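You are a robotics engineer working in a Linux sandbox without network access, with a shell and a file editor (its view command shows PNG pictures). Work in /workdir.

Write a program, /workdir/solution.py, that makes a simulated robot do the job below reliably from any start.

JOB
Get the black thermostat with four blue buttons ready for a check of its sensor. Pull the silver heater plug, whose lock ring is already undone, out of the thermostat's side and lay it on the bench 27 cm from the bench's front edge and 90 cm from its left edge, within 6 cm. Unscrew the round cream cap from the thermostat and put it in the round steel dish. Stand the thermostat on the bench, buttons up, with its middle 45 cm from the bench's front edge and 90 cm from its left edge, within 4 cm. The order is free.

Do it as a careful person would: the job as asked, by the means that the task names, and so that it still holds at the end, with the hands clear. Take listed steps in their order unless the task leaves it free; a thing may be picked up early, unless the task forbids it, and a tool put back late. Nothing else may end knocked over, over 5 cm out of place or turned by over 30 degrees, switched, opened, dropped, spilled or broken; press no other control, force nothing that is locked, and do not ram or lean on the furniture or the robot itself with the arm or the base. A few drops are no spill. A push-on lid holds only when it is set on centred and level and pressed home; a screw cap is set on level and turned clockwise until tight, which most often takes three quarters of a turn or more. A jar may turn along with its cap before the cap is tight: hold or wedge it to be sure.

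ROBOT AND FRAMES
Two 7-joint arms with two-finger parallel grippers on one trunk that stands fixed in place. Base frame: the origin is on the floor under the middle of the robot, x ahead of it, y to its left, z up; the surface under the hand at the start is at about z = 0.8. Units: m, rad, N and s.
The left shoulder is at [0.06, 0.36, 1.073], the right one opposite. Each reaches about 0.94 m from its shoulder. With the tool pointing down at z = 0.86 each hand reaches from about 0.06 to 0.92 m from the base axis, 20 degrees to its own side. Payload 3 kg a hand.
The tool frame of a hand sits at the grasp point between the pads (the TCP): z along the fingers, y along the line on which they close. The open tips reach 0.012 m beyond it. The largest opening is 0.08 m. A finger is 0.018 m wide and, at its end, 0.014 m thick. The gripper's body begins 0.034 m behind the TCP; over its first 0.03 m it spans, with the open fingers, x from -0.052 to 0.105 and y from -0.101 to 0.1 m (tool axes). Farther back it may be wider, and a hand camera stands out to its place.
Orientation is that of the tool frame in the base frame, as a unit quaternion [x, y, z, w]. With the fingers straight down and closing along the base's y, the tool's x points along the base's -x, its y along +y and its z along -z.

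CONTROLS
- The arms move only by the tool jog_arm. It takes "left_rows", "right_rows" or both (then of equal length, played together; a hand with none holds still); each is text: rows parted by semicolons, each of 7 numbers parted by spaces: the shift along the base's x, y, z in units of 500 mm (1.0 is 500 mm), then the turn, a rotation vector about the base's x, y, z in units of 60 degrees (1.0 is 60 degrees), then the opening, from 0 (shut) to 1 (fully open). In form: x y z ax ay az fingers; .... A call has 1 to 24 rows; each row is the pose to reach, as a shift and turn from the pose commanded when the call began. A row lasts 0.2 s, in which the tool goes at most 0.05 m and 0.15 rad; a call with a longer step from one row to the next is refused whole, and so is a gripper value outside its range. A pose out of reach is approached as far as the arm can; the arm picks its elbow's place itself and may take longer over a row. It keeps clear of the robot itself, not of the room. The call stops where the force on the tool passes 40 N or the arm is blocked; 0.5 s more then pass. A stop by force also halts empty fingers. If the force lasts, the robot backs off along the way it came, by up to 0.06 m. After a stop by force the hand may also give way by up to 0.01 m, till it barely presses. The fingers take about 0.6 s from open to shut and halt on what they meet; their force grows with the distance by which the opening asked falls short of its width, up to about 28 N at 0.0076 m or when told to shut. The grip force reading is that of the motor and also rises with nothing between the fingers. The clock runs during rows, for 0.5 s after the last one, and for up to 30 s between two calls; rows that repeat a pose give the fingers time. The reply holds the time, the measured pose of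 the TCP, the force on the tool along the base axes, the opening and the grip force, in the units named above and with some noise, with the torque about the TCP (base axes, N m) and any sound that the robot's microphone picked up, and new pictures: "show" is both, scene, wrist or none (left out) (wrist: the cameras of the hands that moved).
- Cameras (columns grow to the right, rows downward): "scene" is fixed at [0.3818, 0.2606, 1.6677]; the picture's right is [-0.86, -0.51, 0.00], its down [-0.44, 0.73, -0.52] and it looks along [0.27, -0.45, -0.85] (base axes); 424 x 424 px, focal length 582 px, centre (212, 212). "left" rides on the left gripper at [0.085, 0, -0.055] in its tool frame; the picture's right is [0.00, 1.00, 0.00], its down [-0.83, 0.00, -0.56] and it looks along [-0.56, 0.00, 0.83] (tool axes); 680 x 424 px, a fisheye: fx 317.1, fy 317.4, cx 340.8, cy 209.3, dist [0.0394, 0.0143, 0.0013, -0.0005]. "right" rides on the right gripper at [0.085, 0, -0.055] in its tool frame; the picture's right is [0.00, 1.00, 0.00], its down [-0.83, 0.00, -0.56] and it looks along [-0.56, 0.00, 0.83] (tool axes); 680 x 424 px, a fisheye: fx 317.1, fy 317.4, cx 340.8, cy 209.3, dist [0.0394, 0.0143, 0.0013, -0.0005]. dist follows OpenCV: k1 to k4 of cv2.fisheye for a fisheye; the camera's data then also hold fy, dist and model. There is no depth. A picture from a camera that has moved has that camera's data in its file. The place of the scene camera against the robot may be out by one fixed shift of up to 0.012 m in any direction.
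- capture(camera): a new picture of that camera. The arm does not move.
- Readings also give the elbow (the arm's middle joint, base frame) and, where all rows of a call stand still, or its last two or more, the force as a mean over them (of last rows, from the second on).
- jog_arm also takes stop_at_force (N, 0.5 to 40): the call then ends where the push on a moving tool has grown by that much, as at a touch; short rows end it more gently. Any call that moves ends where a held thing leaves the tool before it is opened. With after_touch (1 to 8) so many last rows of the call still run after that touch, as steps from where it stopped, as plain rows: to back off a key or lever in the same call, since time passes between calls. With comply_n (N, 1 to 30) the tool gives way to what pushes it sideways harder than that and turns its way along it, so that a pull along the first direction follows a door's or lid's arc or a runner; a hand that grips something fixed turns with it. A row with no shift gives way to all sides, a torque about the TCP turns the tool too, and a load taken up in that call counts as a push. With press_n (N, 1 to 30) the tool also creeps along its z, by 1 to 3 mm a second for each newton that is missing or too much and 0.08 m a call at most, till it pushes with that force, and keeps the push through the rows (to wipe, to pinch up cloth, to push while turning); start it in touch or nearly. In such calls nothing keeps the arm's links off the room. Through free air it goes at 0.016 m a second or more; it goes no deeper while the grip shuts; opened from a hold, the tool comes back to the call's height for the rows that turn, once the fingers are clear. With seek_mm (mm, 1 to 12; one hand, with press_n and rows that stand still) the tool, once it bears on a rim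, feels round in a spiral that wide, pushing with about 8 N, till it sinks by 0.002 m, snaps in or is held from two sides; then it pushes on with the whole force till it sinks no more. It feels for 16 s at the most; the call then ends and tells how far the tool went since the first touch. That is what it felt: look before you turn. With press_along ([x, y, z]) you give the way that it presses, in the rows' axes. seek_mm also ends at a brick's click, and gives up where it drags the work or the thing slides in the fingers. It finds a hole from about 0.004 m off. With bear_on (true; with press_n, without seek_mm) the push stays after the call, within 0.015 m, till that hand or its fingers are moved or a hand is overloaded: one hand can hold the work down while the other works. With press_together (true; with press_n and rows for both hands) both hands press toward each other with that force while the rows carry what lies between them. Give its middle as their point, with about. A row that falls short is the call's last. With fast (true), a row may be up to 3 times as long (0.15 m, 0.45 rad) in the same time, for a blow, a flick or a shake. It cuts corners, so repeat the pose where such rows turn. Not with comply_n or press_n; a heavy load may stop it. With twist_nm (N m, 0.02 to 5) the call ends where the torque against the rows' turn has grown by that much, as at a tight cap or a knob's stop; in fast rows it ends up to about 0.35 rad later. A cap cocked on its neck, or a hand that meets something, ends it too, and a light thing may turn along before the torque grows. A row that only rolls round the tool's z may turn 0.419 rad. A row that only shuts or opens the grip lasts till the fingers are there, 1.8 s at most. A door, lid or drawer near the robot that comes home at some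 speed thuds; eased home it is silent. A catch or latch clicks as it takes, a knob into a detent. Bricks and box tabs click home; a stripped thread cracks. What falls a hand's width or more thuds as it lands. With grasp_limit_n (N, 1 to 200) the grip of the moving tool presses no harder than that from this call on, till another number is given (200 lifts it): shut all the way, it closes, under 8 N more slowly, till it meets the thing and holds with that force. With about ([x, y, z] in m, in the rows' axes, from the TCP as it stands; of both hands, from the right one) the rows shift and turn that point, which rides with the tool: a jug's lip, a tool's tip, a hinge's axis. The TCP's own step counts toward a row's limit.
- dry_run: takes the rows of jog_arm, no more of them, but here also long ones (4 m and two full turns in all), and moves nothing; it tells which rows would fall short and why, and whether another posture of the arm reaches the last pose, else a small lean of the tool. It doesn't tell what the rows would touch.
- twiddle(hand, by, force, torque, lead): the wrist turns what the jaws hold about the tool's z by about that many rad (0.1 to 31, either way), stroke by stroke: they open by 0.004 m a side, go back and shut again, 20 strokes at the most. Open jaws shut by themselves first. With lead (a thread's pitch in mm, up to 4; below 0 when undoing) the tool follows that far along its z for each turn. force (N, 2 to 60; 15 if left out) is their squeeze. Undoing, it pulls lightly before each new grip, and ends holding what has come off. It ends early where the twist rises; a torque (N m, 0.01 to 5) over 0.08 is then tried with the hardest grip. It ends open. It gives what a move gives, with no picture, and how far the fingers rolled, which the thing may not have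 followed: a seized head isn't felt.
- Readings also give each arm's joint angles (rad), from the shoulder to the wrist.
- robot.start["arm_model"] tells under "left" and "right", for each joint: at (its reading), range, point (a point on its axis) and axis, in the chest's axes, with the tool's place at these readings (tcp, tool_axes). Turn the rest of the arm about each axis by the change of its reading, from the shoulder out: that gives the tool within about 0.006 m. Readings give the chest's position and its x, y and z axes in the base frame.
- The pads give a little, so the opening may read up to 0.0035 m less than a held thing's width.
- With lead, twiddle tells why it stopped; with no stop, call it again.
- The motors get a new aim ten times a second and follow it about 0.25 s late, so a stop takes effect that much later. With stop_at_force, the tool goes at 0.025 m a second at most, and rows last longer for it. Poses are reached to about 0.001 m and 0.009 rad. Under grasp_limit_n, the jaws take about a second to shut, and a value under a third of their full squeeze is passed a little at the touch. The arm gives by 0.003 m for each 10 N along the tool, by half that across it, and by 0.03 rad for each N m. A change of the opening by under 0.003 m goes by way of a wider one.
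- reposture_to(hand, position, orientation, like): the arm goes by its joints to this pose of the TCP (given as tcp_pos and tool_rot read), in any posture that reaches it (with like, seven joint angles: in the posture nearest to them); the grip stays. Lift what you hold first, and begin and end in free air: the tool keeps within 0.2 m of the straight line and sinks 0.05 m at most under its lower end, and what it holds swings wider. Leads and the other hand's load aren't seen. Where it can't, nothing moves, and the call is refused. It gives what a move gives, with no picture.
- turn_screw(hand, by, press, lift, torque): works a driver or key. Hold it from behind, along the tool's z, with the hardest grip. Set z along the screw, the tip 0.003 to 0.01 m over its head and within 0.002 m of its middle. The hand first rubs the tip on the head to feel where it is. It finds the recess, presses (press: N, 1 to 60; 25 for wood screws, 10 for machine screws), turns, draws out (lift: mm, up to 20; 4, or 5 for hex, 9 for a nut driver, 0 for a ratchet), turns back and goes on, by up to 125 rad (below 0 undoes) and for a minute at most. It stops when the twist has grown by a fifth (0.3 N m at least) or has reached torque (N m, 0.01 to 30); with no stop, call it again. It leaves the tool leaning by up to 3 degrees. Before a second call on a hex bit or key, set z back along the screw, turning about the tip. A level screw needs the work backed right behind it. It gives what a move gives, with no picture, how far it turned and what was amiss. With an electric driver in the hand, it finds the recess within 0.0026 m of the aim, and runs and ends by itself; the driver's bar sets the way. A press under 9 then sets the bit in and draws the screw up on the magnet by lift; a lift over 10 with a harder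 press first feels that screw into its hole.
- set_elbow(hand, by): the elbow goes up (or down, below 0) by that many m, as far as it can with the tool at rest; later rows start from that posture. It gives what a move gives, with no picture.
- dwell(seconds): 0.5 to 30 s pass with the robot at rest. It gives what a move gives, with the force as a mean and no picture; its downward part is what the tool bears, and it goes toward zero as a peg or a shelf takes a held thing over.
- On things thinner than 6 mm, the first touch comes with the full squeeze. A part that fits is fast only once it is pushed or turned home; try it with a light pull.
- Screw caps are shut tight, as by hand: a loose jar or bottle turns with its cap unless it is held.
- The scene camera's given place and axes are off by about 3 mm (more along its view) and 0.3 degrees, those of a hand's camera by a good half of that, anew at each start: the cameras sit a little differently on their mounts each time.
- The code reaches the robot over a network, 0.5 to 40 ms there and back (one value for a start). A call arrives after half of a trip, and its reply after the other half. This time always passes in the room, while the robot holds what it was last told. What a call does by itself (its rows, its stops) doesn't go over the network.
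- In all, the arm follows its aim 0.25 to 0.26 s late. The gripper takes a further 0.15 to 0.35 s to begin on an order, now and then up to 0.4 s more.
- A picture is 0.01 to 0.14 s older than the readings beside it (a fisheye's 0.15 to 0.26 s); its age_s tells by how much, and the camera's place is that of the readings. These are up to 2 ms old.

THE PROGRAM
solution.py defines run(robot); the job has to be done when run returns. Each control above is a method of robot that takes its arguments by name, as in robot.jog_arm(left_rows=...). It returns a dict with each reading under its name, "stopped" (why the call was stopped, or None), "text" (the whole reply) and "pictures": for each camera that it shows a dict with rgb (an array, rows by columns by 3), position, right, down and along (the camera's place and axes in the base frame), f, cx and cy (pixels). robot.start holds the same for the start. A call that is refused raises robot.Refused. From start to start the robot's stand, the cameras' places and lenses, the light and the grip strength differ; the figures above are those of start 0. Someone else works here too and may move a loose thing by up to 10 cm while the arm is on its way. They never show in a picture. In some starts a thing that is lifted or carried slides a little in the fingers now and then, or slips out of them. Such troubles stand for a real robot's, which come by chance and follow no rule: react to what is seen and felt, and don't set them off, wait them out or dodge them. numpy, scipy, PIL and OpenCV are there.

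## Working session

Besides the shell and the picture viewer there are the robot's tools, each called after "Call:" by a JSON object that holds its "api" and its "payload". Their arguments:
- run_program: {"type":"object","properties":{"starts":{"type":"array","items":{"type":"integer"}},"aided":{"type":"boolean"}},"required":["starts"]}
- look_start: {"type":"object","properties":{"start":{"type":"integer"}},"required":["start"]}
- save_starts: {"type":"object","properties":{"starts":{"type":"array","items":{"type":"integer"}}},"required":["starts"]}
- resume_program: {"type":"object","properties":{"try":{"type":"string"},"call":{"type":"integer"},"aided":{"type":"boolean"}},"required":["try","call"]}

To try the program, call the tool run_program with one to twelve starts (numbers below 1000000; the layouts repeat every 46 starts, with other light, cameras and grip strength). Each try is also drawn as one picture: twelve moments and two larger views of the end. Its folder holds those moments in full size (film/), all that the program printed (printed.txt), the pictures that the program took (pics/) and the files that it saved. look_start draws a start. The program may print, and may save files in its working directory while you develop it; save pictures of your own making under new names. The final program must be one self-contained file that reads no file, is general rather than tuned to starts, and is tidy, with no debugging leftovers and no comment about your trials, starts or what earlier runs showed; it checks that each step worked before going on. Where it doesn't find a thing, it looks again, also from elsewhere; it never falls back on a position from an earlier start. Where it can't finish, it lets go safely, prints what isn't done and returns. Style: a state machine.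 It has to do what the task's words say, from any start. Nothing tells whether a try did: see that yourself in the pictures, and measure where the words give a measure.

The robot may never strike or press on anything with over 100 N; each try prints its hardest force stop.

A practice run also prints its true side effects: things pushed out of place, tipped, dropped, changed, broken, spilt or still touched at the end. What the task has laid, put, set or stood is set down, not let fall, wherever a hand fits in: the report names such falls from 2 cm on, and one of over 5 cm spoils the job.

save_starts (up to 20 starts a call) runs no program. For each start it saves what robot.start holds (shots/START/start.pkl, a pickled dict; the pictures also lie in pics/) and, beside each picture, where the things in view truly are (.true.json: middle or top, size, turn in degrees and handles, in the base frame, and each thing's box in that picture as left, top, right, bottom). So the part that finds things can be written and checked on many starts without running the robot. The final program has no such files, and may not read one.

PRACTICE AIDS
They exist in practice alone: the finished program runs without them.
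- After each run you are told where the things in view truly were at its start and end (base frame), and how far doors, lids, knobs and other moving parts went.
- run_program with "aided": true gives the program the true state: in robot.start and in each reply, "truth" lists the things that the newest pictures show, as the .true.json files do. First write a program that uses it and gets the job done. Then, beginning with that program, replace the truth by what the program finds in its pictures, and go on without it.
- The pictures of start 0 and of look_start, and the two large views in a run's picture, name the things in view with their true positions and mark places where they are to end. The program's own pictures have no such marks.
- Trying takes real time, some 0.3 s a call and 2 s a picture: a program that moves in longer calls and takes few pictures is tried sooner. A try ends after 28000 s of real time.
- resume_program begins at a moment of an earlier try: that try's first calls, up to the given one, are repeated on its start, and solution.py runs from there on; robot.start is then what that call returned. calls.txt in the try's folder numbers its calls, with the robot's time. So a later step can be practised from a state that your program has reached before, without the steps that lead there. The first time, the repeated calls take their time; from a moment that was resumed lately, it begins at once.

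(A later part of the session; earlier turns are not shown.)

```bash
cd /workdir && grep '^  \.' runs/025_start1/log.txt | cut -c1-130 | tail -16; echo; grep '^  \.' runs/025_start2/log.txt | cut -c1-130 | sed -n '16,100p' | grep -v 'o=0.069[0-9],0.0[56]' ; ls runs/025_start0 runs/025_start1
```

```text
  .4 5.7 survey l p=[0.5392, 0.6206, 1.0604] F=[0.32, 0.4, -0.02] o=0.0802,0.0801
  .6 7.4 survey l p=[0.4693, 0.7212, 1.1612] F=[-0.55, 0.45, 0.55] o=0.0802,0.0801
  .9 13.4 grip_case/locate_case l p=[0.7084, 0.0008, 0.9684] F=[0.53, -0.47, -0.04] o=0.0802,0.0801
  .11 17.3 grip_case/locate_case l p=[0.7214, 0.0141, 0.9692] F=[0.1, -0.11, -0.2] o=0.0802,0.0801
  .13 19.4 grip_case l p=[0.7172, 0.0508, 0.9198] F=[-0.27, -0.06, 0.16] o=0.0802,0.0801
  .15 20.5 grip_case l p=[0.7173, 0.0541, 0.8706] F=[-0.3, 0.4, 0.8] o=0.0802,0.0801
  .16 22.4 grip_case l p=[0.7165, 0.0405, 0.8447] F=[0.5, -0.6, -0.2] o=0.0802,0.0801
  .17 24.0 grip_case l p=[0.7166, 0.0407, 0.8449] F=[-0.25, 0.25, 1.59] o=0.0692,0.0801
  .18 24.8 present/carry_case l p=[0.717, 0.0398, 0.8451] F=[0.4, -1.1, -1.5] o=0.0692,0.0801
  .19 27.3 present/carry_case l p=[0.6792, 0.0326, 0.8472] F=[-0.2, -0.2, 0.3] o=0.0703,0.0801
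  .21 29.0 present/carry_case l p=[0.6734, 0.0465, 0.8551] F=[0.3, 1.1, -0.5] o=0.0715,0.0801
  .22 30.1 present/carry_case l p=[0.6675, 0.0647, 0.8605] F=[0.0, 0.3, 2.8] o=0.0714,0.0801
  .24 32.7 unscrew r p=[0.6945, -0.1043, 0.9709] F=[-1.1, -0.1, 0.9] o=0.0714,0.0801
  .25 34.0 unscrew r p=[0.6696, -0.0466, 0.9185] F=[-0.21, 0.42, -0.52] o=0.0714,0.0601
  .27 35.0 unscrew r p=[0.6572, -0.0141, 0.8919] F=[0.3, 1.1, 0.2] o=0.0714,0.0601
  .28 36.1 unscrew r p=[0.6569, -0.0126, 0.8896] F=[0.2, -1.9, 0.2] o=0.0713,0.0601

  .29 39.2 unscrew r p=[0.6509, 0.0008, 0.8792] F=[0.24, -1.81, -0.03] o=0.0691,0.0456
  .30 42.7 unscrew r p=[0.6509, 0.0018, 0.8812] F=[0.01, -0.38, 0.83] o=0.0691,0.0453
  .34 47.5 unscrew r p=[0.6499, 0.0006, 0.8785] F=[0.28, -1.91, -0.11] o=0.0691,0.0461
  .35 49.4 unscrew r p=[0.6508, 0.0013, 0.8806] F=[-1.7, -1.72, -1.26] o=0.0691,0.0454
  .39 53.9 unscrew r p=[0.6498, 0.0005, 0.8783] F=[0.39, -1.84, 0.06] o=0.0691,0.0459
  .40 55.8 unscrew r p=[0.65, 0.0011, 0.8791] F=[-1.85, -2.91, -0.34] o=0.0691,0.0459
  .44 61.1 unscrew r p=[0.6497, -0.0004, 0.8785] F=[0.2, -1.56, -0.13] o=0.0691,0.0454
  .45 63.0 unscrew r p=[0.6492, -0.0003, 0.8792] F=[-0.04, -1.45, 0.14] o=0.0691,0.0454
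  .49 68.0 unscrew r p=[0.6497, 0.0001, 0.8789] F=[0.62, -1.8, -0.18] o=0.0691,0.0463
  .50 69.9 unscrew r p=[0.649, 0.0002, 0.8793] F=[-0.99, -1.79, 0.0] o=0.0691,0.0463
  .54 74.8 unscrew r p=[0.65, 0.0003, 0.8789] F=[0.48, -1.51, 0.11] o=0.0691,0.0453
  .55 76.7 unscrew r p=[0.6494, 0.0004, 0.8799] F=[-0.61, -2.22, -0.36] o=0.0691,0.0452
  .59 81.7 unscrew r p=[0.6499, -0.0004, 0.8784] F=[0.02, -0.83, 0.0] o=0.0691,0.0462
  .60 83.6 unscrew r p=[0.6492, -0.0001, 0.8796] F=[-0.93, -1.24, 0.1] o=0.0691,0.0462
  .64 89.3 unscrew r p=[0.6499, -0.0004, 0.8784] F=[0.57, -0.31, -0.11] o=0.0691,0.0453
  .65 91.9 unscrew r p=[0.6485, 0.0001, 0.8795] F=[-0.29, -1.0, 0.05] o=0.0691,0.0453
  .69 96.9 unscrew r p=[0.6494, 0.0002, 0.8782] F=[0.27, -1.15, -0.12] o=0.0691,0.0459
  .70 98.8 unscrew r p=[0.6487, -0.0001, 0.8789] F=[-1.37, -0.49, 0.02] o=0.0691,0.0459
  .71 102.5 unscrew/rock_off r p=[0.6501, -0.0039, 0.8831] F=[-1.57, 3.24, -2.55] o=0.0691,0.0459
  .72 106.2 unscrew/rock_off r p=[0.6506, -0.0052, 0.8836] F=[-0.93, 6.7, -3.95] o=0.0691,0.0453
  .73 109.9 unscrew/rock_off r p=[0.651, -0.0062, 0.8854] F=[-2.84, 9.63, -6.06] o=0.0693,0.0453
  .74 110.8 unscrew/rock_off r p=[0.6512, -0.001, 0.8823] F=[-1.5, -3.2, 6.3] o=0.0693,0.0453
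  .78 116.3 unscrew r p=[0.6494, -0.0004, 0.8772] F=[0.04, -0.39, -0.12] o=0.0692,0.0462
  .79 118.2 unscrew r p=[0.6495, 0.0007, 0.879] F=[-2.33, -1.22, 0.81] o=0.0692,0.0462
  .83 123.2 unscrew r p=[0.6494, -0.0008, 0.8783] F=[0.34, -0.99, -0.15] o=0.0692,0.0454
  .84 125.1 unscrew r p=[0.6484, -0.0003, 0.879] F=[-0.17, 0.06, 0.1] o=0.0692,0.0454
  .85 128.8 unscrew/rock_off r p=[0.6514, -0.0063, 0.8837] F=[0.79, -2.18, 1.2] o=0.0692,0.0453
  .86 130.3 unscrew r p=[0.664, -0.0375, 0.9098] F=[0.14, 0.29, 0.0] o=0.0692,0.0453
  .88 133.0 unscrew r p=[0.6207, -0.1292, 0.9205] F=[-0.2, 0.5, -0.4] o=0.0692,0.0453
  .89 134.5 unscrew r p=[0.55, -0.1194, 0.8487] F=[0.24, 0.13, -0.66] o=0.0692,0.0453
  .91 135.7 unscrew/carry_case l p=[0.6739, 0.0473, 0.8569] F=[0.2, 2.0, -0.4] o=0.0692,0.0453
  .92 136.8 unscrew/carry_case l p=[0.681, 0.0336, 0.8492] F=[-0.5, 2.8, 2.9] o=0.0692,0.0453
  .93 139.5 unscrew/stand_case/carry_case l p=[0.7196, 0.1405, 0.8479] F=[-2.2, -1.2, 3.1] o=0.0691,0.0453
  .94 140.4 unscrew/stand_case l p=[0.7204, 0.1412, 0.8475] F=[0.0, -1.2, -1.7] o=0.0691,0.0453
  .95 141.3 unscrew/stand_case l p=[0.7201, 0.1404, 0.8478] F=[-0.2, 0.11, -0.62] o=0.0801,0.0453
  .96 142.8 unscrew/stand_case l p=[0.7225, 0.1762, 0.9172] F=[-0.09, 0.01, 0.4] o=0.0801,0.0453
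  .98 144.0 unscrew/stand_case/park l p=[0.7215, 0.1767, 0.9992] F=[0.1, -0.1, -0.7] o=0.0801,0.0453
  .99 147.5 unscrew/stand_case/park l p=[0.45, 0.5756, 1.1174] F=[0.5, -0.5, 0.1] o=0.0801,0.0453
  .100 149.4 put_cap l p=[0.4487, 0.3968, 1.1197] F=[-0.09, -0.69, 0.03] o=0.0801,0.0453
  .103 150.3 put_cap/park l p=[0.4487, 0.3968, 1.1197] F=[-0.2, 0.37, -0.52] o=0.0801,0.0453
  .104 151.8 put_cap/park l p=[0.4495, 0.5811, 1.119] F=[0.1, -0.6, 0.2] o=0.0801,0.0453
  .105 152.5 put_cap r p=[0.5494, -0.1213, 0.8633] F=[0.1, -0.2, -0.6] o=0.0801,0.0453
  .106 156.2 put_cap r p=[0.4368, 0.3324, 0.8641] F=[-0.12, 0.44, -0.05] o=0.0801,0.0453
  .108 157.4 put_cap r p=[0.4674, 0.3253, 0.8646] F=[0.52, -0.27, 0.05] o=0.0801,0.0453
  .110 158.4 put_cap r p=[0.4664, 0.3237, 0.8377] F=[0.5, -0.3, 0.4] o=0.0801,0.0453
  .111 159.7 put_cap r p=[0.4669, 0.3239, 0.8295] F=[-0.2, 0.0, 1.7] o=0.0801,0.0453
  .112 160.4 put_cap r p=[0.4658, 0.3244, 0.8308] F=[-0.3, -0.6, -1.2] o=0.0801,0.0453
  .113 161.5 put_cap r p=[0.4661, 0.3243, 0.8314] F=[-0.08, -0.06, -0.13] o=0.0801,0.0543
  .114 162.4 put_cap r p=[0.4648, 0.3249, 0.8912] F=[0.3, -0.9, 0.5] o=0.0801,0.0543
  .115 163.9 put_cap r p=[0.4724, 0.3107, 0.9131] F=[0.8, -0.2, 0.6] o=0.0801,0.0799
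runs/025_start0:
calls.txt
film
film.png
log.txt
p003_survey_left.pkl
p005_survey_left.pkl
p007_survey_left.pkl
p008_locate_case_scene.pkl
p010_locate_case_left.pkl
p012_locate_case_left.pkl
p014_grip_case_left.pkl
p020_present_left.pkl
p023_present_left.pkl
p026_unscrew_right.pkl
p073_unscrew_right.pkl
p076_unscrew_right.pkl
p083_stand_case_left.pkl
p087_put_cap_left.pkl
p088_put_cap_scene.pkl
p093_put_cap_right.pkl
p095_put_cap_right.pkl
p102_put_cap_right.pkl
p105_locate_case_scene.pkl
p107_locate_case_left.pkl
p109_locate_case_left.pkl
p111_grip_case_left.pkl
p117_pull_plug_right.pkl
pics
printed.txt
solution.py

runs/025_start1:
calls.txt
film
film.png
log.txt
p003_survey_left.pkl
p005_survey_left.pkl
p007_survey_left.pkl
p008_locate_case_scene.pkl
p010_locate_case_left.pkl
p012_locate_case_left.pkl
p014_grip_case_left.pkl
p020_present_left.pkl
p023_present_left.pkl
p026_unscrew_right.pkl
pics
printed.txt
solution.py
```

```bash
cd /workdir && ls && cat mk.sh && for f in src/*.py; do echo "=== $f"; cat $f; done | head -420
```

```text
__pycache__
crop.py
dev
lst.py
mk.sh
mont.py
pics
pk.py
runs
shots
solution.py
src
start0
v
#!/bin/bash
cd /workdir; cat src/[a-z]_*.py > solution.py
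[ "$1" = dev ] && cat dev/harness.py >> solution.py
python -m py_compile solution.py
=== src/a_head.py
"""Ready the thermostat for a check of its sensor.

The left hand holds the case. The right hand unscrews the cap and puts it in the dish, then
pulls the heater plug and lays it down. Last, the left hand stands the case at its place.

The case's own frame has its origin in the middle of its underside, x along the cap's axis,
y away from the plug's end and z up.
"""
from typing import NamedTuple

import cv2
import numpy as np
from scipy.optimize import minimize
from scipy.spatial.transform import Rotation

# The job: distances from the bench's front and left edges.
PLUG_PLACE = (0.27, 0.90)
CASE_PLACE = (0.45, 0.90)

# Sizes of the things.
BENCH_Z = 0.8
CASE_HALF = np.array([0.0345, 0.047])
PANEL = np.array([0.002, -0.0015, 0.056])
NECK_RADIUS = 0.0185
CAP_RADIUS = 0.0235
CAP_MIDDLE = np.array([0.055, 0.001, 0.029])
PLUG_GRIP = np.array([-0.006, -0.067, 0.034])
DISH_RADIUS = 0.074
DISH_RIM_Z = 0.042
DISH_FLOOR_Z = 0.014

X, Y, Z = np.eye(3)


# ---------------------------------------------------------------- geometry

class Pose(NamedTuple):
    p: np.ndarray
    R: np.ndarray

    def __matmul__(self, other):
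        return Pose(self.point(other.p), self.R @ other.R)

    def point(self, local):
        return self.p + np.asarray(local) @ self.R.T

    def inverse(self):
        return Pose(-self.R.T @ self.p, self.R.T)

    def shifted(self, by):
        return Pose(self.p + by, self.R)

    def backed(self, by):
        """The same tool pose, drawn back along the fingers."""
        return self.shifted(-by * self.R[:, 2])

    @property
    def yaw(self):
        return np.degrees(np.arctan2(self.R[1, 0], self.R[0, 0]))


def unit(v):
    return np.asarray(v, float) / np.linalg.norm(v)


def turn(axis, degrees):
    return Rotation.from_rotvec(unit(axis) * np.radians(degrees)).as_matrix()


def axes(z, x):
    """The rotation with this z axis and an x axis as near to x as may be."""
    z = unit(z)
    x = unit(x - z * np.dot(x, z))
    return np.column_stack([x, np.cross(z, x), z])


def on_bench(xy, yaw=0.0, height=0.0):
    return Pose(np.array([xy[0], xy[1], BENCH_Z + height]), turn(Z, yaw))


def gap(a, b):
    """Distance along the bench."""
    return float(np.linalg.norm(np.asarray(a)[:2] - np.asarray(b)[:2]))


def wrapped(degrees, period=360.0):
    return (degrees + period / 2) % period - period / 2


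DOWN = axes(-Z, -X)


# ---------------------------------------------------------------- pictures

class Picture:
    """A camera's picture, white-balanced on the grey room, with its projection."""

    def __init__(self, data):
        self.data = data
        self.position = np.asarray(data["position"], float)
        self.R = np.column_stack([data["right"], data["down"], data["along"]])
        rgb = np.asarray(data["rgb"], np.float32)
        level = rgb.mean(axis=2)
        grey = rgb[(level > 0.6 * np.median(level)) & (rgb.max(axis=2) < 245)] + 1
        cast = np.median(grey / grey.mean(axis=1, keepdims=True), axis=0) if len(grey) else 1
        red, green, blue = np.moveaxis(rgb / cast, 2, 0).astype(np.float32)
        self.light = (red + green + blue) / 3
        self.blue = (blue - red) / (blue + red + 30)
        self.cream = (0.5 * (red + green) - blue) / (0.5 * (red + green) + blue + 30)

    def pixels(self, points):
        """Column and row of base-frame points; far outside the picture for those behind it."""
        x, y, z = np.moveaxis((np.asarray(points) - self.position) @ self.R, -1, 0)
        if self.data.get("model") == "fisheye":
            radius = np.maximum(np.hypot(x, y), 1e-9)
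            angle = np.arctan2(radius, z)
            scale = angle * np.polyval([*self.data["dist"][::-1], 1], angle ** 2) / radius
        else:
            scale = 1 / np.maximum(z, 1e-9)
        column = self.data["cx"] + self.data["f"] * x * scale
        row = self.data["cy"] + self.data.get("fy", self.data["f"]) * y * scale
        return np.where(z > 0, column, -1e3), np.where(z > 0, row, -1e3)

    def sample(self, layer, points):
        """The layer's values at these points; nan where the picture doesn't show them."""
        column, row = (np.atleast_2d(np.clip(a, -1e3, 1e4)).astype(np.float32)
                       for a in self.pixels(points))
        values = cv2.remap(layer, column, row, cv2.INTER_LINEAR, borderValue=float("nan"))
        return values.reshape(np.shape(points)[:-1])


def grid(half_x, half_y, pitch):
    """Points of a level patch round the origin; rows run along x, columns along y."""
    xs, ys = (pitch * np.arange(-n, n + 1) for n in (round(half_x / pitch), round(half_y / pitch)))
    x, y = np.meshgrid(xs, ys, indexing="ij")
    return np.stack([x, y, np.zeros_like(x)], axis=-1)


def blurred(image, sigma):
    return cv2.GaussianBlur(image.astype(np.float32), (0, 0), sigma)


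def correlation(a, b):
    a, b = a - a.mean(), b - b.mean()
    return float((a * b).sum() / (np.sqrt((a * a).sum() * (b * b).sum()) + 1e-9))


def best_near(score, start, steps):
    """Climb a score from start; steps are the first strides of its arguments."""
    start, steps = np.asarray(start, float), np.asarray(steps, float)
    simplex = np.vstack([np.zeros(len(start)), np.eye(len(start))])
    result = minimize(lambda v: -score(start + v * steps), simplex[0], method="Nelder-Mead",
                      options=dict(initial_simplex=simplex, xatol=0.02, fatol=1e-4))
    return start + result.x * steps, -result.fun
=== src/b_case.py


# ---------------------------------------------------------------- finding the thermostat

def panel_pattern(points):
    """1 on the blue display and the four blue buttons, 0 on the dark panel round them."""
    x, y = np.abs(points[..., 0]), np.abs(points[..., 1])
    display = (x < 0.0075) & (y < 0.0155)
    buttons = np.hypot(x - 0.0075, y - 0.0255) < 0.00375
    return (display | buttons).astype(np.float32)


def find_case(picture, around, reach, facing=None):
    """Pose of the thermostat, standing buttons up within reach of a place, or None.

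    The panel looks alike both ways round: facing, if given, or else the cream neck decides.
    """
    blue = np.clip(picture.blue / 0.3, 0, 1)
    pitch = 0.0015
    area = on_bench(around, 0, PANEL[2]).point(grid(reach + 0.04, reach + 0.04, pitch))
    view = np.nan_to_num(picture.sample(blue, area))
    patch = grid(0.039, 0.039, pitch)
    rim = len(patch) // 2
    best = (0.0, None, None)
    for yaw in range(-90, 90, 10):
        pattern = blurred(panel_pattern(patch @ turn(Z, yaw)), 0.8)
        match = cv2.matchTemplate(view, pattern, cv2.TM_CCOEFF_NORMED)
        match[cv2.matchTemplate(view, pattern, cv2.TM_CCORR) < 0.2 * pattern.sum()] = 0
        i, j = np.unravel_index(match.argmax(), match.shape)
        if match[i, j] > best[0]:
            best = (match[i, j], area[i + rim, j + rim], yaw)
    if best[0] < 0.6:
        return None

    patch = grid(0.018, 0.036, 0.0005)
    pattern = blurred(panel_pattern(patch), 1.2)

    def fit(v):
        seen = picture.sample(blue, on_bench(v, v[2], PANEL[2]).point(patch))
        return correlation(np.nan_to_num(seen), pattern)

    (x, y, yaw), score = best_near(fit, [*best[1][:2], best[2]], [0.001, 0.001, 3])
    panel = on_bench((x, y), yaw, PANEL[2])
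    buttons = [[a * 0.0075, b * 0.0255, 0] for a in (-1, 1) for b in (-1, 1)]
    lit = picture.sample(blurred(blue, 1), panel.point(buttons)) > 0.15
    if score < 0.7 or lit.sum() < 3:
        return None
    both_ways = [panel @ Pose(np.zeros(3), turn(Z, flip)) @ Pose(-PANEL, np.eye(3))
                 for flip in (0, 180)]
    if facing is not None:
        return min(both_ways, key=lambda case: abs(wrapped(case.yaw - facing)))
    return max(both_ways, key=lambda case: neck_colour(picture, case))


def neck_colour(picture, case):
    """How cream the picture is where the upper side of the neck would be."""
    along, angle = np.meshgrid(np.linspace(0.039, 0.054, 12), np.radians(np.linspace(-60, 60, 13)))
    tube = np.stack([along, CAP_MIDDLE[1] + NECK_RADIUS * np.sin(angle),
                     CAP_MIDDLE[2] + NECK_RADIUS * np.cos(angle)], axis=-1)
    return float(np.percentile(np.nan_to_num(picture.sample(picture.cream, case.point(tube))), 80))
=== src/c_bench.py


# ---------------------------------------------------------------- finding the bench and the dish

def edge_across(pictures, frame, offsets, span):
    """The straight edge in the bench's plane that at least two pictures agree on.

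    It runs along the frame's y over span, at one of the offsets along its x. Lines on the floor
    or the walls shift from one picture to the next. Gives the offset and the edge's strength.
    """
    x, y = np.meshgrid(offsets, np.linspace(*span, 60), indexing="ij")
    points = frame.point(np.stack([x, y, np.zeros_like(x)], axis=-1))
    strengths = []
    for picture in pictures:
        level = np.log(picture.sample(picture.light, points) + 10)
        step = np.nan_to_num(level[4:] - level[:-4])
        strengths.append(np.abs(np.median(step, axis=1)))
    agreed = np.sort(strengths, axis=0)[-2]
    agreed = np.convolve(agreed, [0.25, 0.5, 0.25], "same")
    return offsets[agreed.argmax() + 2], agreed.max()


def find_bench(pictures):
    """The bench's front left corner, with x along its left edge, or None."""
    offsets = np.arange(0.15, 0.65, 0.002)
    fronts = {yaw: edge_across(pictures, on_bench((0, 0), yaw), offsets, (0.1, 0.65))
              for yaw in np.arange(-12, 12.1, 0.5)}
    yaw = max(fronts, key=lambda key: fronts[key][1])
    front, front_strength = fronts[yaw]
    left, left_strength = edge_across(pictures, on_bench((0, 0), yaw + 90),
                                      np.arange(0.6, 1.2, 0.002), (-front - 0.25, -front - 0.02))
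    if min(front_strength, left_strength) < 0.04:
        return None
    return on_bench(on_bench((0, 0), yaw).point([front, left, 0]), yaw)


def ring_scores(picture, area, radius):
    """For each point of a level area, how well the picture's edges follow a circle round it."""
    pitch = np.linalg.norm(area[0, 1] - area[0, 0])
    level = blurred(np.log(picture.sample(picture.light, area) + 10), 0.8)
    rows, columns = np.gradient(level)
    slope = np.nan_to_num(rows + 1j * columns)
    edges = slope ** 2 / (np.abs(slope) ** 2 + 0.02 ** 2)
    patch = grid(radius + 3 * pitch, radius + 3 * pitch, pitch)
    spoke = patch[..., 0] + 1j * patch[..., 1]
    ring = np.exp(-0.5 * ((np.abs(spoke) - radius) / pitch) ** 2)
    kernel = ring * np.exp(2j * np.angle(spoke)) / ring.sum()
    return sum(cv2.filter2D(part(edges), -1, part(kernel), borderType=cv2.BORDER_CONSTANT)
               for part in (np.real, np.imag))


def find_dish(picture, around, reach):
    """The middle of the round steel dish, on the bench, or None."""
    area = on_bench(around, 0, DISH_RIM_Z).point(grid(reach + 0.08, reach + 0.08, 0.0015))
    scores = ring_scores(picture, area, DISH_RADIUS)
    best = np.unravel_index(scores.argmax(), scores.shape)
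    SC[:] = [scores[best], np.max(np.where(np.linalg.norm(area - area[best], axis=-1) > 0.04, scores, 0))]
    return on_bench(area[best]).p if scores[best] > 0.0 else None
SC=[0,0]
=== src/e_hands.py


# ---------------------------------------------------------------- moving the hands

class Trouble(Exception):
    """A step didn't go as planned."""


def between(start, end, stride, sweep):
    """Poses from start (left out) to end, at most stride metres and sweep radians apart."""
    shift = end.p - start.p
    spin = Rotation.from_matrix(end.R @ start.R.T).as_rotvec()
    count = int(np.ceil(max(np.linalg.norm(shift) / stride, np.linalg.norm(spin) / sweep, 1)))
    return [Pose(start.p + shift * k, Rotation.from_rotvec(spin * k).as_matrix() @ start.R)
            for k in np.arange(1, count + 1) / count]


class Hand:
    """One arm with its gripper. The aim is the pose last commanded."""

    def __init__(self, robot, side, readings):
        self.robot, self.side, self.readings = robot, side, readings
        self.aim = self.pose
        self.jaws = 0.0 if self.read("grasp_force") > 5 else min(1.0, self.opening / 0.08)

    def read(self, name):
        return self.readings[f"{self.side}_{name}"]

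    @property
    def pose(self):
        return Pose(np.array(self.read("tcp_pos")),
                    Rotation.from_quat(self.read("tool_rot")).as_matrix())

    @property
    def opening(self):
        return self.read("opening")

    @property
    def force(self):
        """The force on the tool, as a mean where the last call gave one."""
        return np.array(self.readings.get(f"{self.side}_mean force", self.read("force")))

    def holds(self, widths):
        return self.jaws == 0 and widths[0] < self.opening < widths[1]

    def note(self, reply):
        self.readings.pop(f"{self.side}_mean force", None)
        self.readings.update(reply)
        return reply

    def look(self):
        return Picture(self.note(self.robot.capture(camera=self.side))["pictures"][self.side])

    def rows(self, poses):
        steps = [[*(pose.p - self.aim.p) / 0.5,
                  *Rotation.from_matrix(pose.R @ self.aim.R.T).as_rotvec() / (np.pi / 3), self.jaws]
                 for pose in poses]
        return {f"{self.side}_rows": "; ".join(" ".join(f"{v:.5f}" for v in step) for step in steps)}

    def play(self, poses, **options):
        """Run one call of rows. False if it was stopped or fell short."""
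        reply = self.note(self.robot.jog_arm(**self.rows(poses), **options))
        self.aim = poses[-1]
        if reply["stopped"] or np.linalg.norm(self.aim.p - self.pose.p) > 0.02:
            self.aim = self.pose
            return False
        return True

    def try_move(self, goal, jaws=None, stride=0.04, sweep=0.125, settle=0, **options):
        """Go straight to a pose and stand there for settle rows. False if it didn't get there."""
        self.jaws = self.jaws if jaws is None else jaws
        poses = between(self.aim, goal, stride, sweep) + [goal] * settle
        return all(self.play(poses[k:k + 24], **options) for k in range(0, len(poses), 24))

    def move(self, goal, **options):
        if not self.try_move(goal, **options):
            why = self.readings["stopped"] or "it fell short"
            raise Trouble(f"the {self.side} hand didn't get there: {why}")

    def grip(self, jaws):
        self.jaws = jaws
        self.play([self.aim])

    def reaches(self, goal):
        rows = self.rows(between(self.aim, goal, 0.2, 0.4))
        return "fall short" not in self.robot.dry_run(**rows)["text"]

    def lower(self, z, force):
        """Go down until something is felt, or to height z."""
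        self.try_move(self.aim.shifted(Z * (z - self.aim.p[2])), stop_at_force=force)
=== src/f_job.py


# ---------------------------------------------------------------- the job

CAMERA_AT = np.array([0.085, 0, -0.055])
CAMERA_LEAN = 34.2

CASE_WIDTHS = (0.064, 0.074)
CAP_WIDTHS = (0.0415, 0.051)
PLUG_WIDTHS = (0.009, 0.021)
CAP_JAWS = 0.75
PLUG_JAWS = 0.4

SURVEY = [Pose(np.array(p), turn(Y, 20) @ DOWN)
          for p in ([0.45, 0.40, 1.12], [0.54, 0.62, 1.06], [0.47, 0.72, 1.16])]
PARK = {"left": Pose(np.array([0.45, 0.58, 1.12]), turn(Y, 20) @ DOWN),
        "right": Pose(np.array([0.45, -0.35, 1.12]), turn(Y, 20) @ DOWN)}

# The left hand takes the case by its free end, leaning away from the cap and the buttons.
CASE_GRIP = Pose(np.array([0, 0.040, 0.044]), turn(X, -28) @ axes(-Z, Y))
HOVER = 0.0015

# For unscrewing, the case is tipped up on its edge, where both arms reach it well.
WORK_EDGE = (0.63, 0.05)
WORK_YAW = -68
WORK_TILT = 38
STROKE = (-5, 60)


def view_of(target, heading, lean, distance):
    """Tool pose whose camera looks at a point along a heading, leaning from straight down."""
    tool = turn(Z, heading) @ turn(Y, CAMERA_LEAN - lean) @ DOWN
    along = turn(Z, heading) @ turn(Y, -lean) @ -Z
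    return Pose(np.asarray(target) - along * distance - tool @ CAMERA_AT, tool)


def tipped(edge, tilt):
    """The case tipped up on the bottom edge that lies opposite the cap."""
    R = turn(Z, WORK_YAW) @ turn(Y, -tilt)
    return Pose(on_bench(edge, 0, HOVER + 0.001).p + R[:, 0] * CASE_HALF[0], R)


class Job:
    """Each state is a method that returns the next one, or None at the end."""

    def __init__(self, robot):
        self.robot = robot
        readings = dict(robot.start)
        self.left, self.right = (Hand(robot, side, readings) for side in ("left", "right"))
        self.bench = self.case = self.dish = None
        self.cap_is = "on"
        self.plug_is = "in"
```

```bash
cd /workdir && cat src/e_hands.py src/f_job.py; echo ======; cat dev/harness.py; cat pk.py
```

```text
# ---------------------------------------------------------------- moving the hands

class Trouble(Exception):
    """A step didn't go as planned."""


def between(start, end, stride, sweep):
    """Poses from start (left out) to end, at most stride metres and sweep radians apart."""
    shift = end.p - start.p
    spin = Rotation.from_matrix(end.R @ start.R.T).as_rotvec()
    count = int(np.ceil(max(np.linalg.norm(shift) / stride, np.linalg.norm(spin) / sweep, 1)))
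    return [Pose(start.p + shift * k, Rotation.from_rotvec(spin * k).as_matrix() @ start.R)
            for k in np.arange(1, count + 1) / count]


class Hand:
    """One arm with its gripper. The aim is the pose last commanded."""

    def __init__(self, robot, side, readings):
        self.robot, self.side, self.readings = robot, side, readings
        self.aim = self.pose
        self.jaws = 0.0 if self.read("grasp_force") > 5 else min(1.0, self.opening / 0.08)

    def read(self, name):
        return self.readings[f"{self.side}_{name}"]

    @property
    def pose(self):
        return Pose(np.array(self.read("tcp_pos")),
                    Rotation.from_quat(self.read("tool_rot")).as_matrix())

    @property
    def opening(self):
        return self.read("opening")

    @property
    def force(self):
        """The force on the tool, as a mean where the last call gave one."""
        return np.array(self.readings.get(f"{self.side}_mean force", self.read("force")))

    def holds(self, widths):
        return self.jaws == 0 and widths[0] < self.opening < widths[1]

    def note(self, reply):
        self.readings.pop(f"{self.side}_mean force", None)
        self.readings.update(reply)
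        return reply

    def look(self):
        return Picture(self.note(self.robot.capture(camera=self.side))["pictures"][self.side])

    def rows(self, poses):
        steps = [[*(pose.p - self.aim.p) / 0.5,
                  *Rotation.from_matrix(pose.R @ self.aim.R.T).as_rotvec() / (np.pi / 3), self.jaws]
                 for pose in poses]
        return {f"{self.side}_rows": "; ".join(" ".join(f"{v:.5f}" for v in step) for step in steps)}

    def play(self, poses, **options):
        """Run one call of rows. False if it was stopped or fell short."""
        reply = self.note(self.robot.jog_arm(**self.rows(poses), **options))
        self.aim = poses[-1]
        if reply["stopped"] or np.linalg.norm(self.aim.p - self.pose.p) > 0.02:
            self.aim = self.pose
            return False
        return True

    def try_move(self, goal, jaws=None, stride=0.04, sweep=0.125, settle=0, **options):
        """Go straight to a pose and stand there for settle rows. False if it didn't get there."""
        self.jaws = self.jaws if jaws is None else jaws
        poses = between(self.aim, goal, stride, sweep) + [goal] * settle
        return all(self.play(poses[k:k + 24], **options) for k in range(0, len(poses), 24))

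    def move(self, goal, **options):
        if not self.try_move(goal, **options):
            why = self.readings["stopped"] or "it fell short"
            raise Trouble(f"the {self.side} hand didn't get there: {why}")

    def grip(self, jaws):
        self.jaws = jaws
        self.play([self.aim])

    def reaches(self, goal):
        rows = self.rows(between(self.aim, goal, 0.2, 0.4))
        return "fall short" not in self.robot.dry_run(**rows)["text"]

    def lower(self, z, force):
        """Go down until something is felt, or to height z."""
        self.try_move(self.aim.shifted(Z * (z - self.aim.p[2])), stop_at_force=force)


# ---------------------------------------------------------------- the job

CAMERA_AT = np.array([0.085, 0, -0.055])
CAMERA_LEAN = 34.2

CASE_WIDTHS = (0.064, 0.074)
CAP_WIDTHS = (0.0415, 0.051)
PLUG_WIDTHS = (0.009, 0.021)
CAP_JAWS = 0.75
PLUG_JAWS = 0.4

SURVEY = [Pose(np.array(p), turn(Y, 20) @ DOWN)
          for p in ([0.45, 0.40, 1.12], [0.54, 0.62, 1.06], [0.47, 0.72, 1.16])]
PARK = {"left": Pose(np.array([0.45, 0.58, 1.12]), turn(Y, 20) @ DOWN),
        "right": Pose(np.array([0.45, -0.35, 1.12]), turn(Y, 20) @ DOWN)}

# The left hand takes the case by its free end, leaning away from the cap and the buttons.
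CASE_GRIP = Pose(np.array([0, 0.040, 0.044]), turn(X, -28) @ axes(-Z, Y))
HOVER = 0.0015

# For unscrewing, the case is tipped up on its edge, where both arms reach it well.
WORK_EDGE = (0.63, 0.05)
WORK_YAW = -68
WORK_TILT = 38
STROKE = (-5, 60)


def view_of(target, heading, lean, distance):
    """Tool pose whose camera looks at a point along a heading, leaning from straight down."""
    tool = turn(Z, heading) @ turn(Y, CAMERA_LEAN - lean) @ DOWN
    along = turn(Z, heading) @ turn(Y, -lean) @ -Z
    return Pose(np.asarray(target) - along * distance - tool @ CAMERA_AT, tool)


def tipped(edge, tilt):
    """The case tipped up on the bottom edge that lies opposite the cap."""
    R = turn(Z, WORK_YAW) @ turn(Y, -tilt)
    return Pose(on_bench(edge, 0, HOVER + 0.001).p + R[:, 0] * CASE_HALF[0], R)


class Job:
    """Each state is a method that returns the next one, or None at the end."""

    def __init__(self, robot):
        self.robot = robot
        readings = dict(robot.start)
        self.left, self.right = (Hand(robot, side, readings) for side in ("left", "right"))
        self.bench = self.case = self.dish = None
        self.cap_is = "on"
        self.plug_is = "in"

    def run(self):
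        state = self.survey
        while state:
            state = state()

    def scene(self):
        return Picture(self.robot.capture(camera="scene")["pictures"]["scene"])

    def place(self, distances):
        return self.bench.point([distances[0], -distances[1], 0])

    def park(self, hand):
        hand.move(hand.aim.shifted(Z * max(0.0, 1.0 - hand.aim.p[2])))
        hand.move(PARK[hand.side], jaws=1.0)

    def survey(self):
        self.right.move(PARK["right"], jaws=1.0)
        pictures = []
        for pose in SURVEY:
            self.left.move(pose, jaws=1.0, settle=2)
            pictures.append(self.left.look())
        self.bench = find_bench(pictures)
        self.dish = find_dish(pictures[0], (0.6, 0.2), 0.35)
        return self.grip_case

    def locate_case(self):
        facing = self.case.yaw if self.case else None
        case = find_case(self.scene(), (0.7, 0.05), 0.45, facing)
        for _ in range(4):
            seen = []
            for heading in (0, -90):
                self.left.move(view_of(case.point(PANEL), case.yaw + heading, 27, 0.2), settle=3)
                seen.append(find_case(self.left.look(), case.p, 0.15, case.yaw))
            if gap(seen[0].p, seen[1].p) < 0.01 and gap(seen[0].p, case.p) < 0.025:
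                error = np.linalg.solve(np.eye(2) - turn(Z, -90)[:2, :2], (seen[0].p - seen[1].p)[:2])
                self.case = on_bench(seen[0].p[:2] - error, seen[1].yaw)
                return
            case = seen[1]
        raise Trouble("the thermostat can't be found")

    def grip_case(self):
        self.locate_case()
        grip = self.case @ CASE_GRIP
        self.left.move(grip.shifted(0.075 * Z + 0.01 * self.case.R[:, 1]), jaws=1.0, settle=2)
        seen = find_case(self.left.look(), self.case.p, 0.03, self.case.yaw)
        if not seen or gap(seen.p, self.case.p) > 0.01:
            self.park(self.left)
            return self.grip_case
        self.left.move(grip.backed(0.03))
        self.left.move(grip, stop_at_force=6, settle=1)
        self.left.grip(0.0)
        if not self.left.holds(CASE_WIDTHS):
            raise Trouble("the thermostat isn't in the left hand")
        return self.present if self.cap_is == "on" else self.pull_plug

    def carry_case(self, case, **options):
        self.left.move(case @ CASE_GRIP, **options)
        self.case = case
        if not self.left.holds(CASE_WIDTHS):
            raise Trouble("the thermostat has left the hand")

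    def present(self):
        self.carry_case(self.case.shifted(HOVER * Z))
        self.carry_case(tipped(WORK_EDGE, 0), stride=0.02)
        self.left.look()
        for tilt in (WORK_TILT / 2, WORK_TILT):
            self.carry_case(tipped(WORK_EDGE, tilt))
        self.left.look()
        return self.unscrew

    def unscrew(self):
        right, axis = self.right, self.case.R[:, 0]
        middle = self.case.point(CAP_MIDDLE)

        def on_axis(out, roll):
            return Pose(middle + axis * out, self.case.R @ turn(X, roll) @ axes(-X, -Y))

        right.move(on_axis(0.145, 0))
        right.move(on_axis(0.065, STROKE[0]), jaws=CAP_JAWS, settle=2)
        right.look()
        right.move(on_axis(0.02, STROKE[0]))
        right.move(on_axis(0, STROKE[0]), stop_at_force=6, settle=1)
        for stroke in range(1, 25):
            right.grip(0.0)
            if not right.holds(CAP_WIDTHS):
                raise Trouble("the cap isn't between the fingers")
            right.move(on_axis(0, STROKE[1]), sweep=0.125 if stroke == 1 else 0.3, settle=3, twist_nm=1.6)
            sideways = right.force - axis * (right.force @ axis)
            if np.linalg.norm(sideways) > 1.5:
                middle = middle + 0.0003 * sideways
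            if stroke >= 9 and stroke % 2 and self.rock_off(on_axis(0, STROKE[1])):
                break
            right.grip(CAP_JAWS)
            right.move(on_axis(0, STROKE[1]))
            right.move(on_axis(0, STROKE[0]), sweep=0.3, settle=1)
        right.move(on_axis(0.05, STROKE[1]), stride=0.02, settle=2)
        right.look()
        self.cap_is = "held"
        right.move(Pose(np.array([0.62, -0.13, 0.92]), turn(Z, 40) @ DOWN))
        right.move(Pose(np.array([0.55, -0.12, 0.85]), turn(Z, 40) @ DOWN), settle=2)
        right.look()
        for tilt in (WORK_TILT / 2, 0):
            self.carry_case(tipped(WORK_EDGE, tilt))
        self.stand_case(on_bench(self.bench.point([CASE_PLACE[0] - 0.09, 0.05 - CASE_PLACE[1], 0]), 0))
        return self.put_cap

    def rock_off(self, seat):
        right = self.right
        for pull in (0.008, 0.012, 0.016):
            drawn = seat.backed(pull)
            right.play([Pose(drawn.p, drawn.R @ turn(X, 6 * side))
                        for side in (0, 1, 1, 0, -1, -1, 0, 1, 1, 0, -1, -1, 0, 0, 0, 0)])
            if right.force @ seat.R[:, 2] < 2:
                return True
        right.move(seat, settle=1)
        return False

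    def stand_case(self, case):
        self.carry_case(case.shifted(HOVER * Z), stride=0.02, settle=1)
        self.left.lower(self.left.aim.p[2] - 0.005, 4)
        self.left.grip(1.0)
        self.left.move(self.left.aim.backed(0.08), settle=2)
        self.left.look()
        self.park(self.left)

    def put_cap(self):
        right = self.right
        self.left.move(SURVEY[0], settle=2)
        self.dish = find_dish(self.left.look(), self.dish, 0.2)
        self.scene()
        self.park(self.left)
        tool = turn(Z, 135) @ DOWN
        offset = turn(Z, 135) @ X * 0.031
        right.move(Pose(right.aim.p * [1, 1, 0] + Z * 0.866, right.aim.R))
        for _ in range(4):
            right.move(Pose(self.dish + offset + Z * 0.066, tool), settle=2)
            seen = find_dish(right.look(), self.dish, 0.14)
            moved, self.dish = gap(seen, self.dish), seen
            if moved < 0.006:
                break
        right.move(Pose(self.dish + offset + Z * 0.04, tool), settle=1)
        right.lower(BENCH_Z + DISH_FLOOR_Z + 0.011, 3)
        right.move(right.aim.shifted(0.001 * Z))
        right.grip(0.68)
        right.move(right.aim.shifted(0.06 * Z))
        right.move(view_of(self.dish + DISH_FLOOR_Z * Z, 70, 20, 0.22), jaws=1.0, settle=2)
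        right.look()
        self.cap_is = "in dish"
        self.park(right)
        return self.grip_case

    def pull_plug(self):
        right, case = self.right, self.case
        grip = case @ Pose(PLUG_GRIP, turn(X, 15) @ axes(-Z, -Y))
        right.move(grip.backed(0.15), jaws=PLUG_JAWS)
        right.move(grip.backed(0.06), settle=2)
        right.look()
        right.move(grip.backed(0.025))
        right.move(grip, stop_at_force=6, settle=1)
        right.grip(0.0)
        if not right.holds(PLUG_WIDTHS):
            raise Trouble("the plug isn't between the fingers")
        right.move(grip.shifted(case.R @ [0, -0.028, 0]), stride=0.004, settle=2)
        right.look()
        right.move(grip.shifted(case.R @ [-0.07, -0.035, 0]))
        goal = self.place(PLUG_PLACE)
        right.move(Pose(goal + [-0.005, -0.01, 0.025], turn(Z, -50) @ grip.R), settle=2)
        right.look()
        right.lower(BENCH_Z + 0.01, 3)
        right.grip(PLUG_JAWS)
        right.move(right.aim.shifted(0.06 * Z))
        self.park(right)
        self.carry_case(self.case.shifted(HOVER * Z))
        self.stand_case(on_bench(self.place(CASE_PLACE), 20))
        right.move(view_of(goal, 0, 17, 0.22), settle=2)
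        right.look()
        self.park(right)
        self.scene()


def run(robot):
    Job(robot).run()
======


# ---- development harness
import pickle, sys, traceback
np.set_printoptions(precision=4, suppress=True, linewidth=200)
_log = open('log.txt', 'w')
def log(*a): print(*a, file=_log, flush=True)
class Spy:
    def __init__(s, robot):
        s.r = robot; s.start = robot.start; s.Refused = robot.Refused; s.n = 0; s.truth = {}; s.seen = {}; s.t = 0
        s.watch(robot.start)
    def watch(s, r):
        s.t = r.get('time', s.t)
        for t in r.get('truth') or []:
            s.truth[t['name']] = t
            n = t['name']
            if n in ('thermostat', 'steel parts dish', 'sensor cap', 'heater plug') and (n not in s.seen or np.linalg.norm(np.array(t['centre']) - s.seen[n]) > 0.004):
                s.seen[n] = np.array(t['centre']); log('      TRUE', s.t, n, t['centre'], t['yaw'], t['tilt'])
    def __getattr__(s, name):
        f = getattr(s.r, name)
        def call(**kw):
            r = f(**kw); s.n += 1; s.watch(r)
            st = [x.name for x in traceback.extract_stack() if x.name in Job.__dict__ and x.name != 'run']
            if r.get('stopped'): log('   STOP', s.n, s.t, '/'.join(st), r['stopped'][:150])
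            for line in r.get('text', '').split('\n'):
                if 'sound' in line or 'heard' in line: log('   SOUND', s.n, s.t, line[:150])
            if name == 'jog_arm':
                h = 'left' if 'left_rows' in kw else 'right'
                log(f"  .{s.n} {s.t} {'/'.join(st)} {h[0]} p={r[h+'_tcp_pos']} F={r.get(h+'_mean force', r[h+'_force'])} o={r['left_opening']},{r['right_opening']}")
            if name == 'capture':
                c = kw['camera']; p = dict(r['pictures'][c])
                pickle.dump(dict(p, truth=list(s.truth.values()), fresh=[t['name'] for t in r.get('truth') or []],
                                 hands={h: (r.get(h + '_tcp_pos'), r.get(h + '_tool_rot'), r.get(h + '_opening')) for h in ('left', 'right')}),
                            open(f"p{s.n:03d}_{st[-1] if c != 'scene' else st[-2]}_{c}.pkl", 'wb'))
            return r
        return call
def _wrap(name):
    f = globals()[name]
    def g(*a, **k):
        r = f(*a, **k)
        log('  ', name, (r.p, round(float(r.yaw), 1)) if isinstance(r, Pose) else r)
        if r is None and name == 'find_bench': r = on_bench(np.array(SPY[0].truth['thermostat']['centre'][:2]) + [-0.36, 0.85])
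        return r
    globals()[name] = g
for _n in [n for n in globals() if n.startswith('find_')]: _wrap(_n)
_run = run
SPY = []
def run(robot):
    SPY[:] = [Spy(robot)]
    try: _run(SPY[0])
    except Exception:
        log(traceback.format_exc()); print(traceback.format_exc()[-400:])
import sys,cv2,pickle,numpy as np
def load(f):
    return pickle.load(open(f,'rb'))['rgb'][:,:,::-1].copy() if f.endswith('pkl') else cv2.imread(f)
def mont(ims,out,cols,scale=1.0):
    ims=[cv2.resize(i,None,fx=scale,fy=scale,interpolation=cv2.INTER_CUBIC if scale>1 else cv2.INTER_AREA) for i in ims]
    ims=[i if i.ndim==3 else cv2.cvtColor(i,cv2.COLOR_GRAY2BGR) for i in ims]
    h=max(i.shape[0] for i in ims);w=max(i.shape[1] for i in ims)
    M=np.zeros(((len(ims)+cols-1)//cols*h,cols*w,3),np.uint8)
    for k,i in enumerate(ims): M[k//cols*h:k//cols*h+i.shape[0],k%cols*w:k%cols*w+i.shape[1]]=i
    cv2.imwrite(out,M)
if __name__=='__main__':
    mont([load(f) for f in sys.argv[4:]],sys.argv[1],int(sys.argv[2]),float(sys.argv[3]))
```

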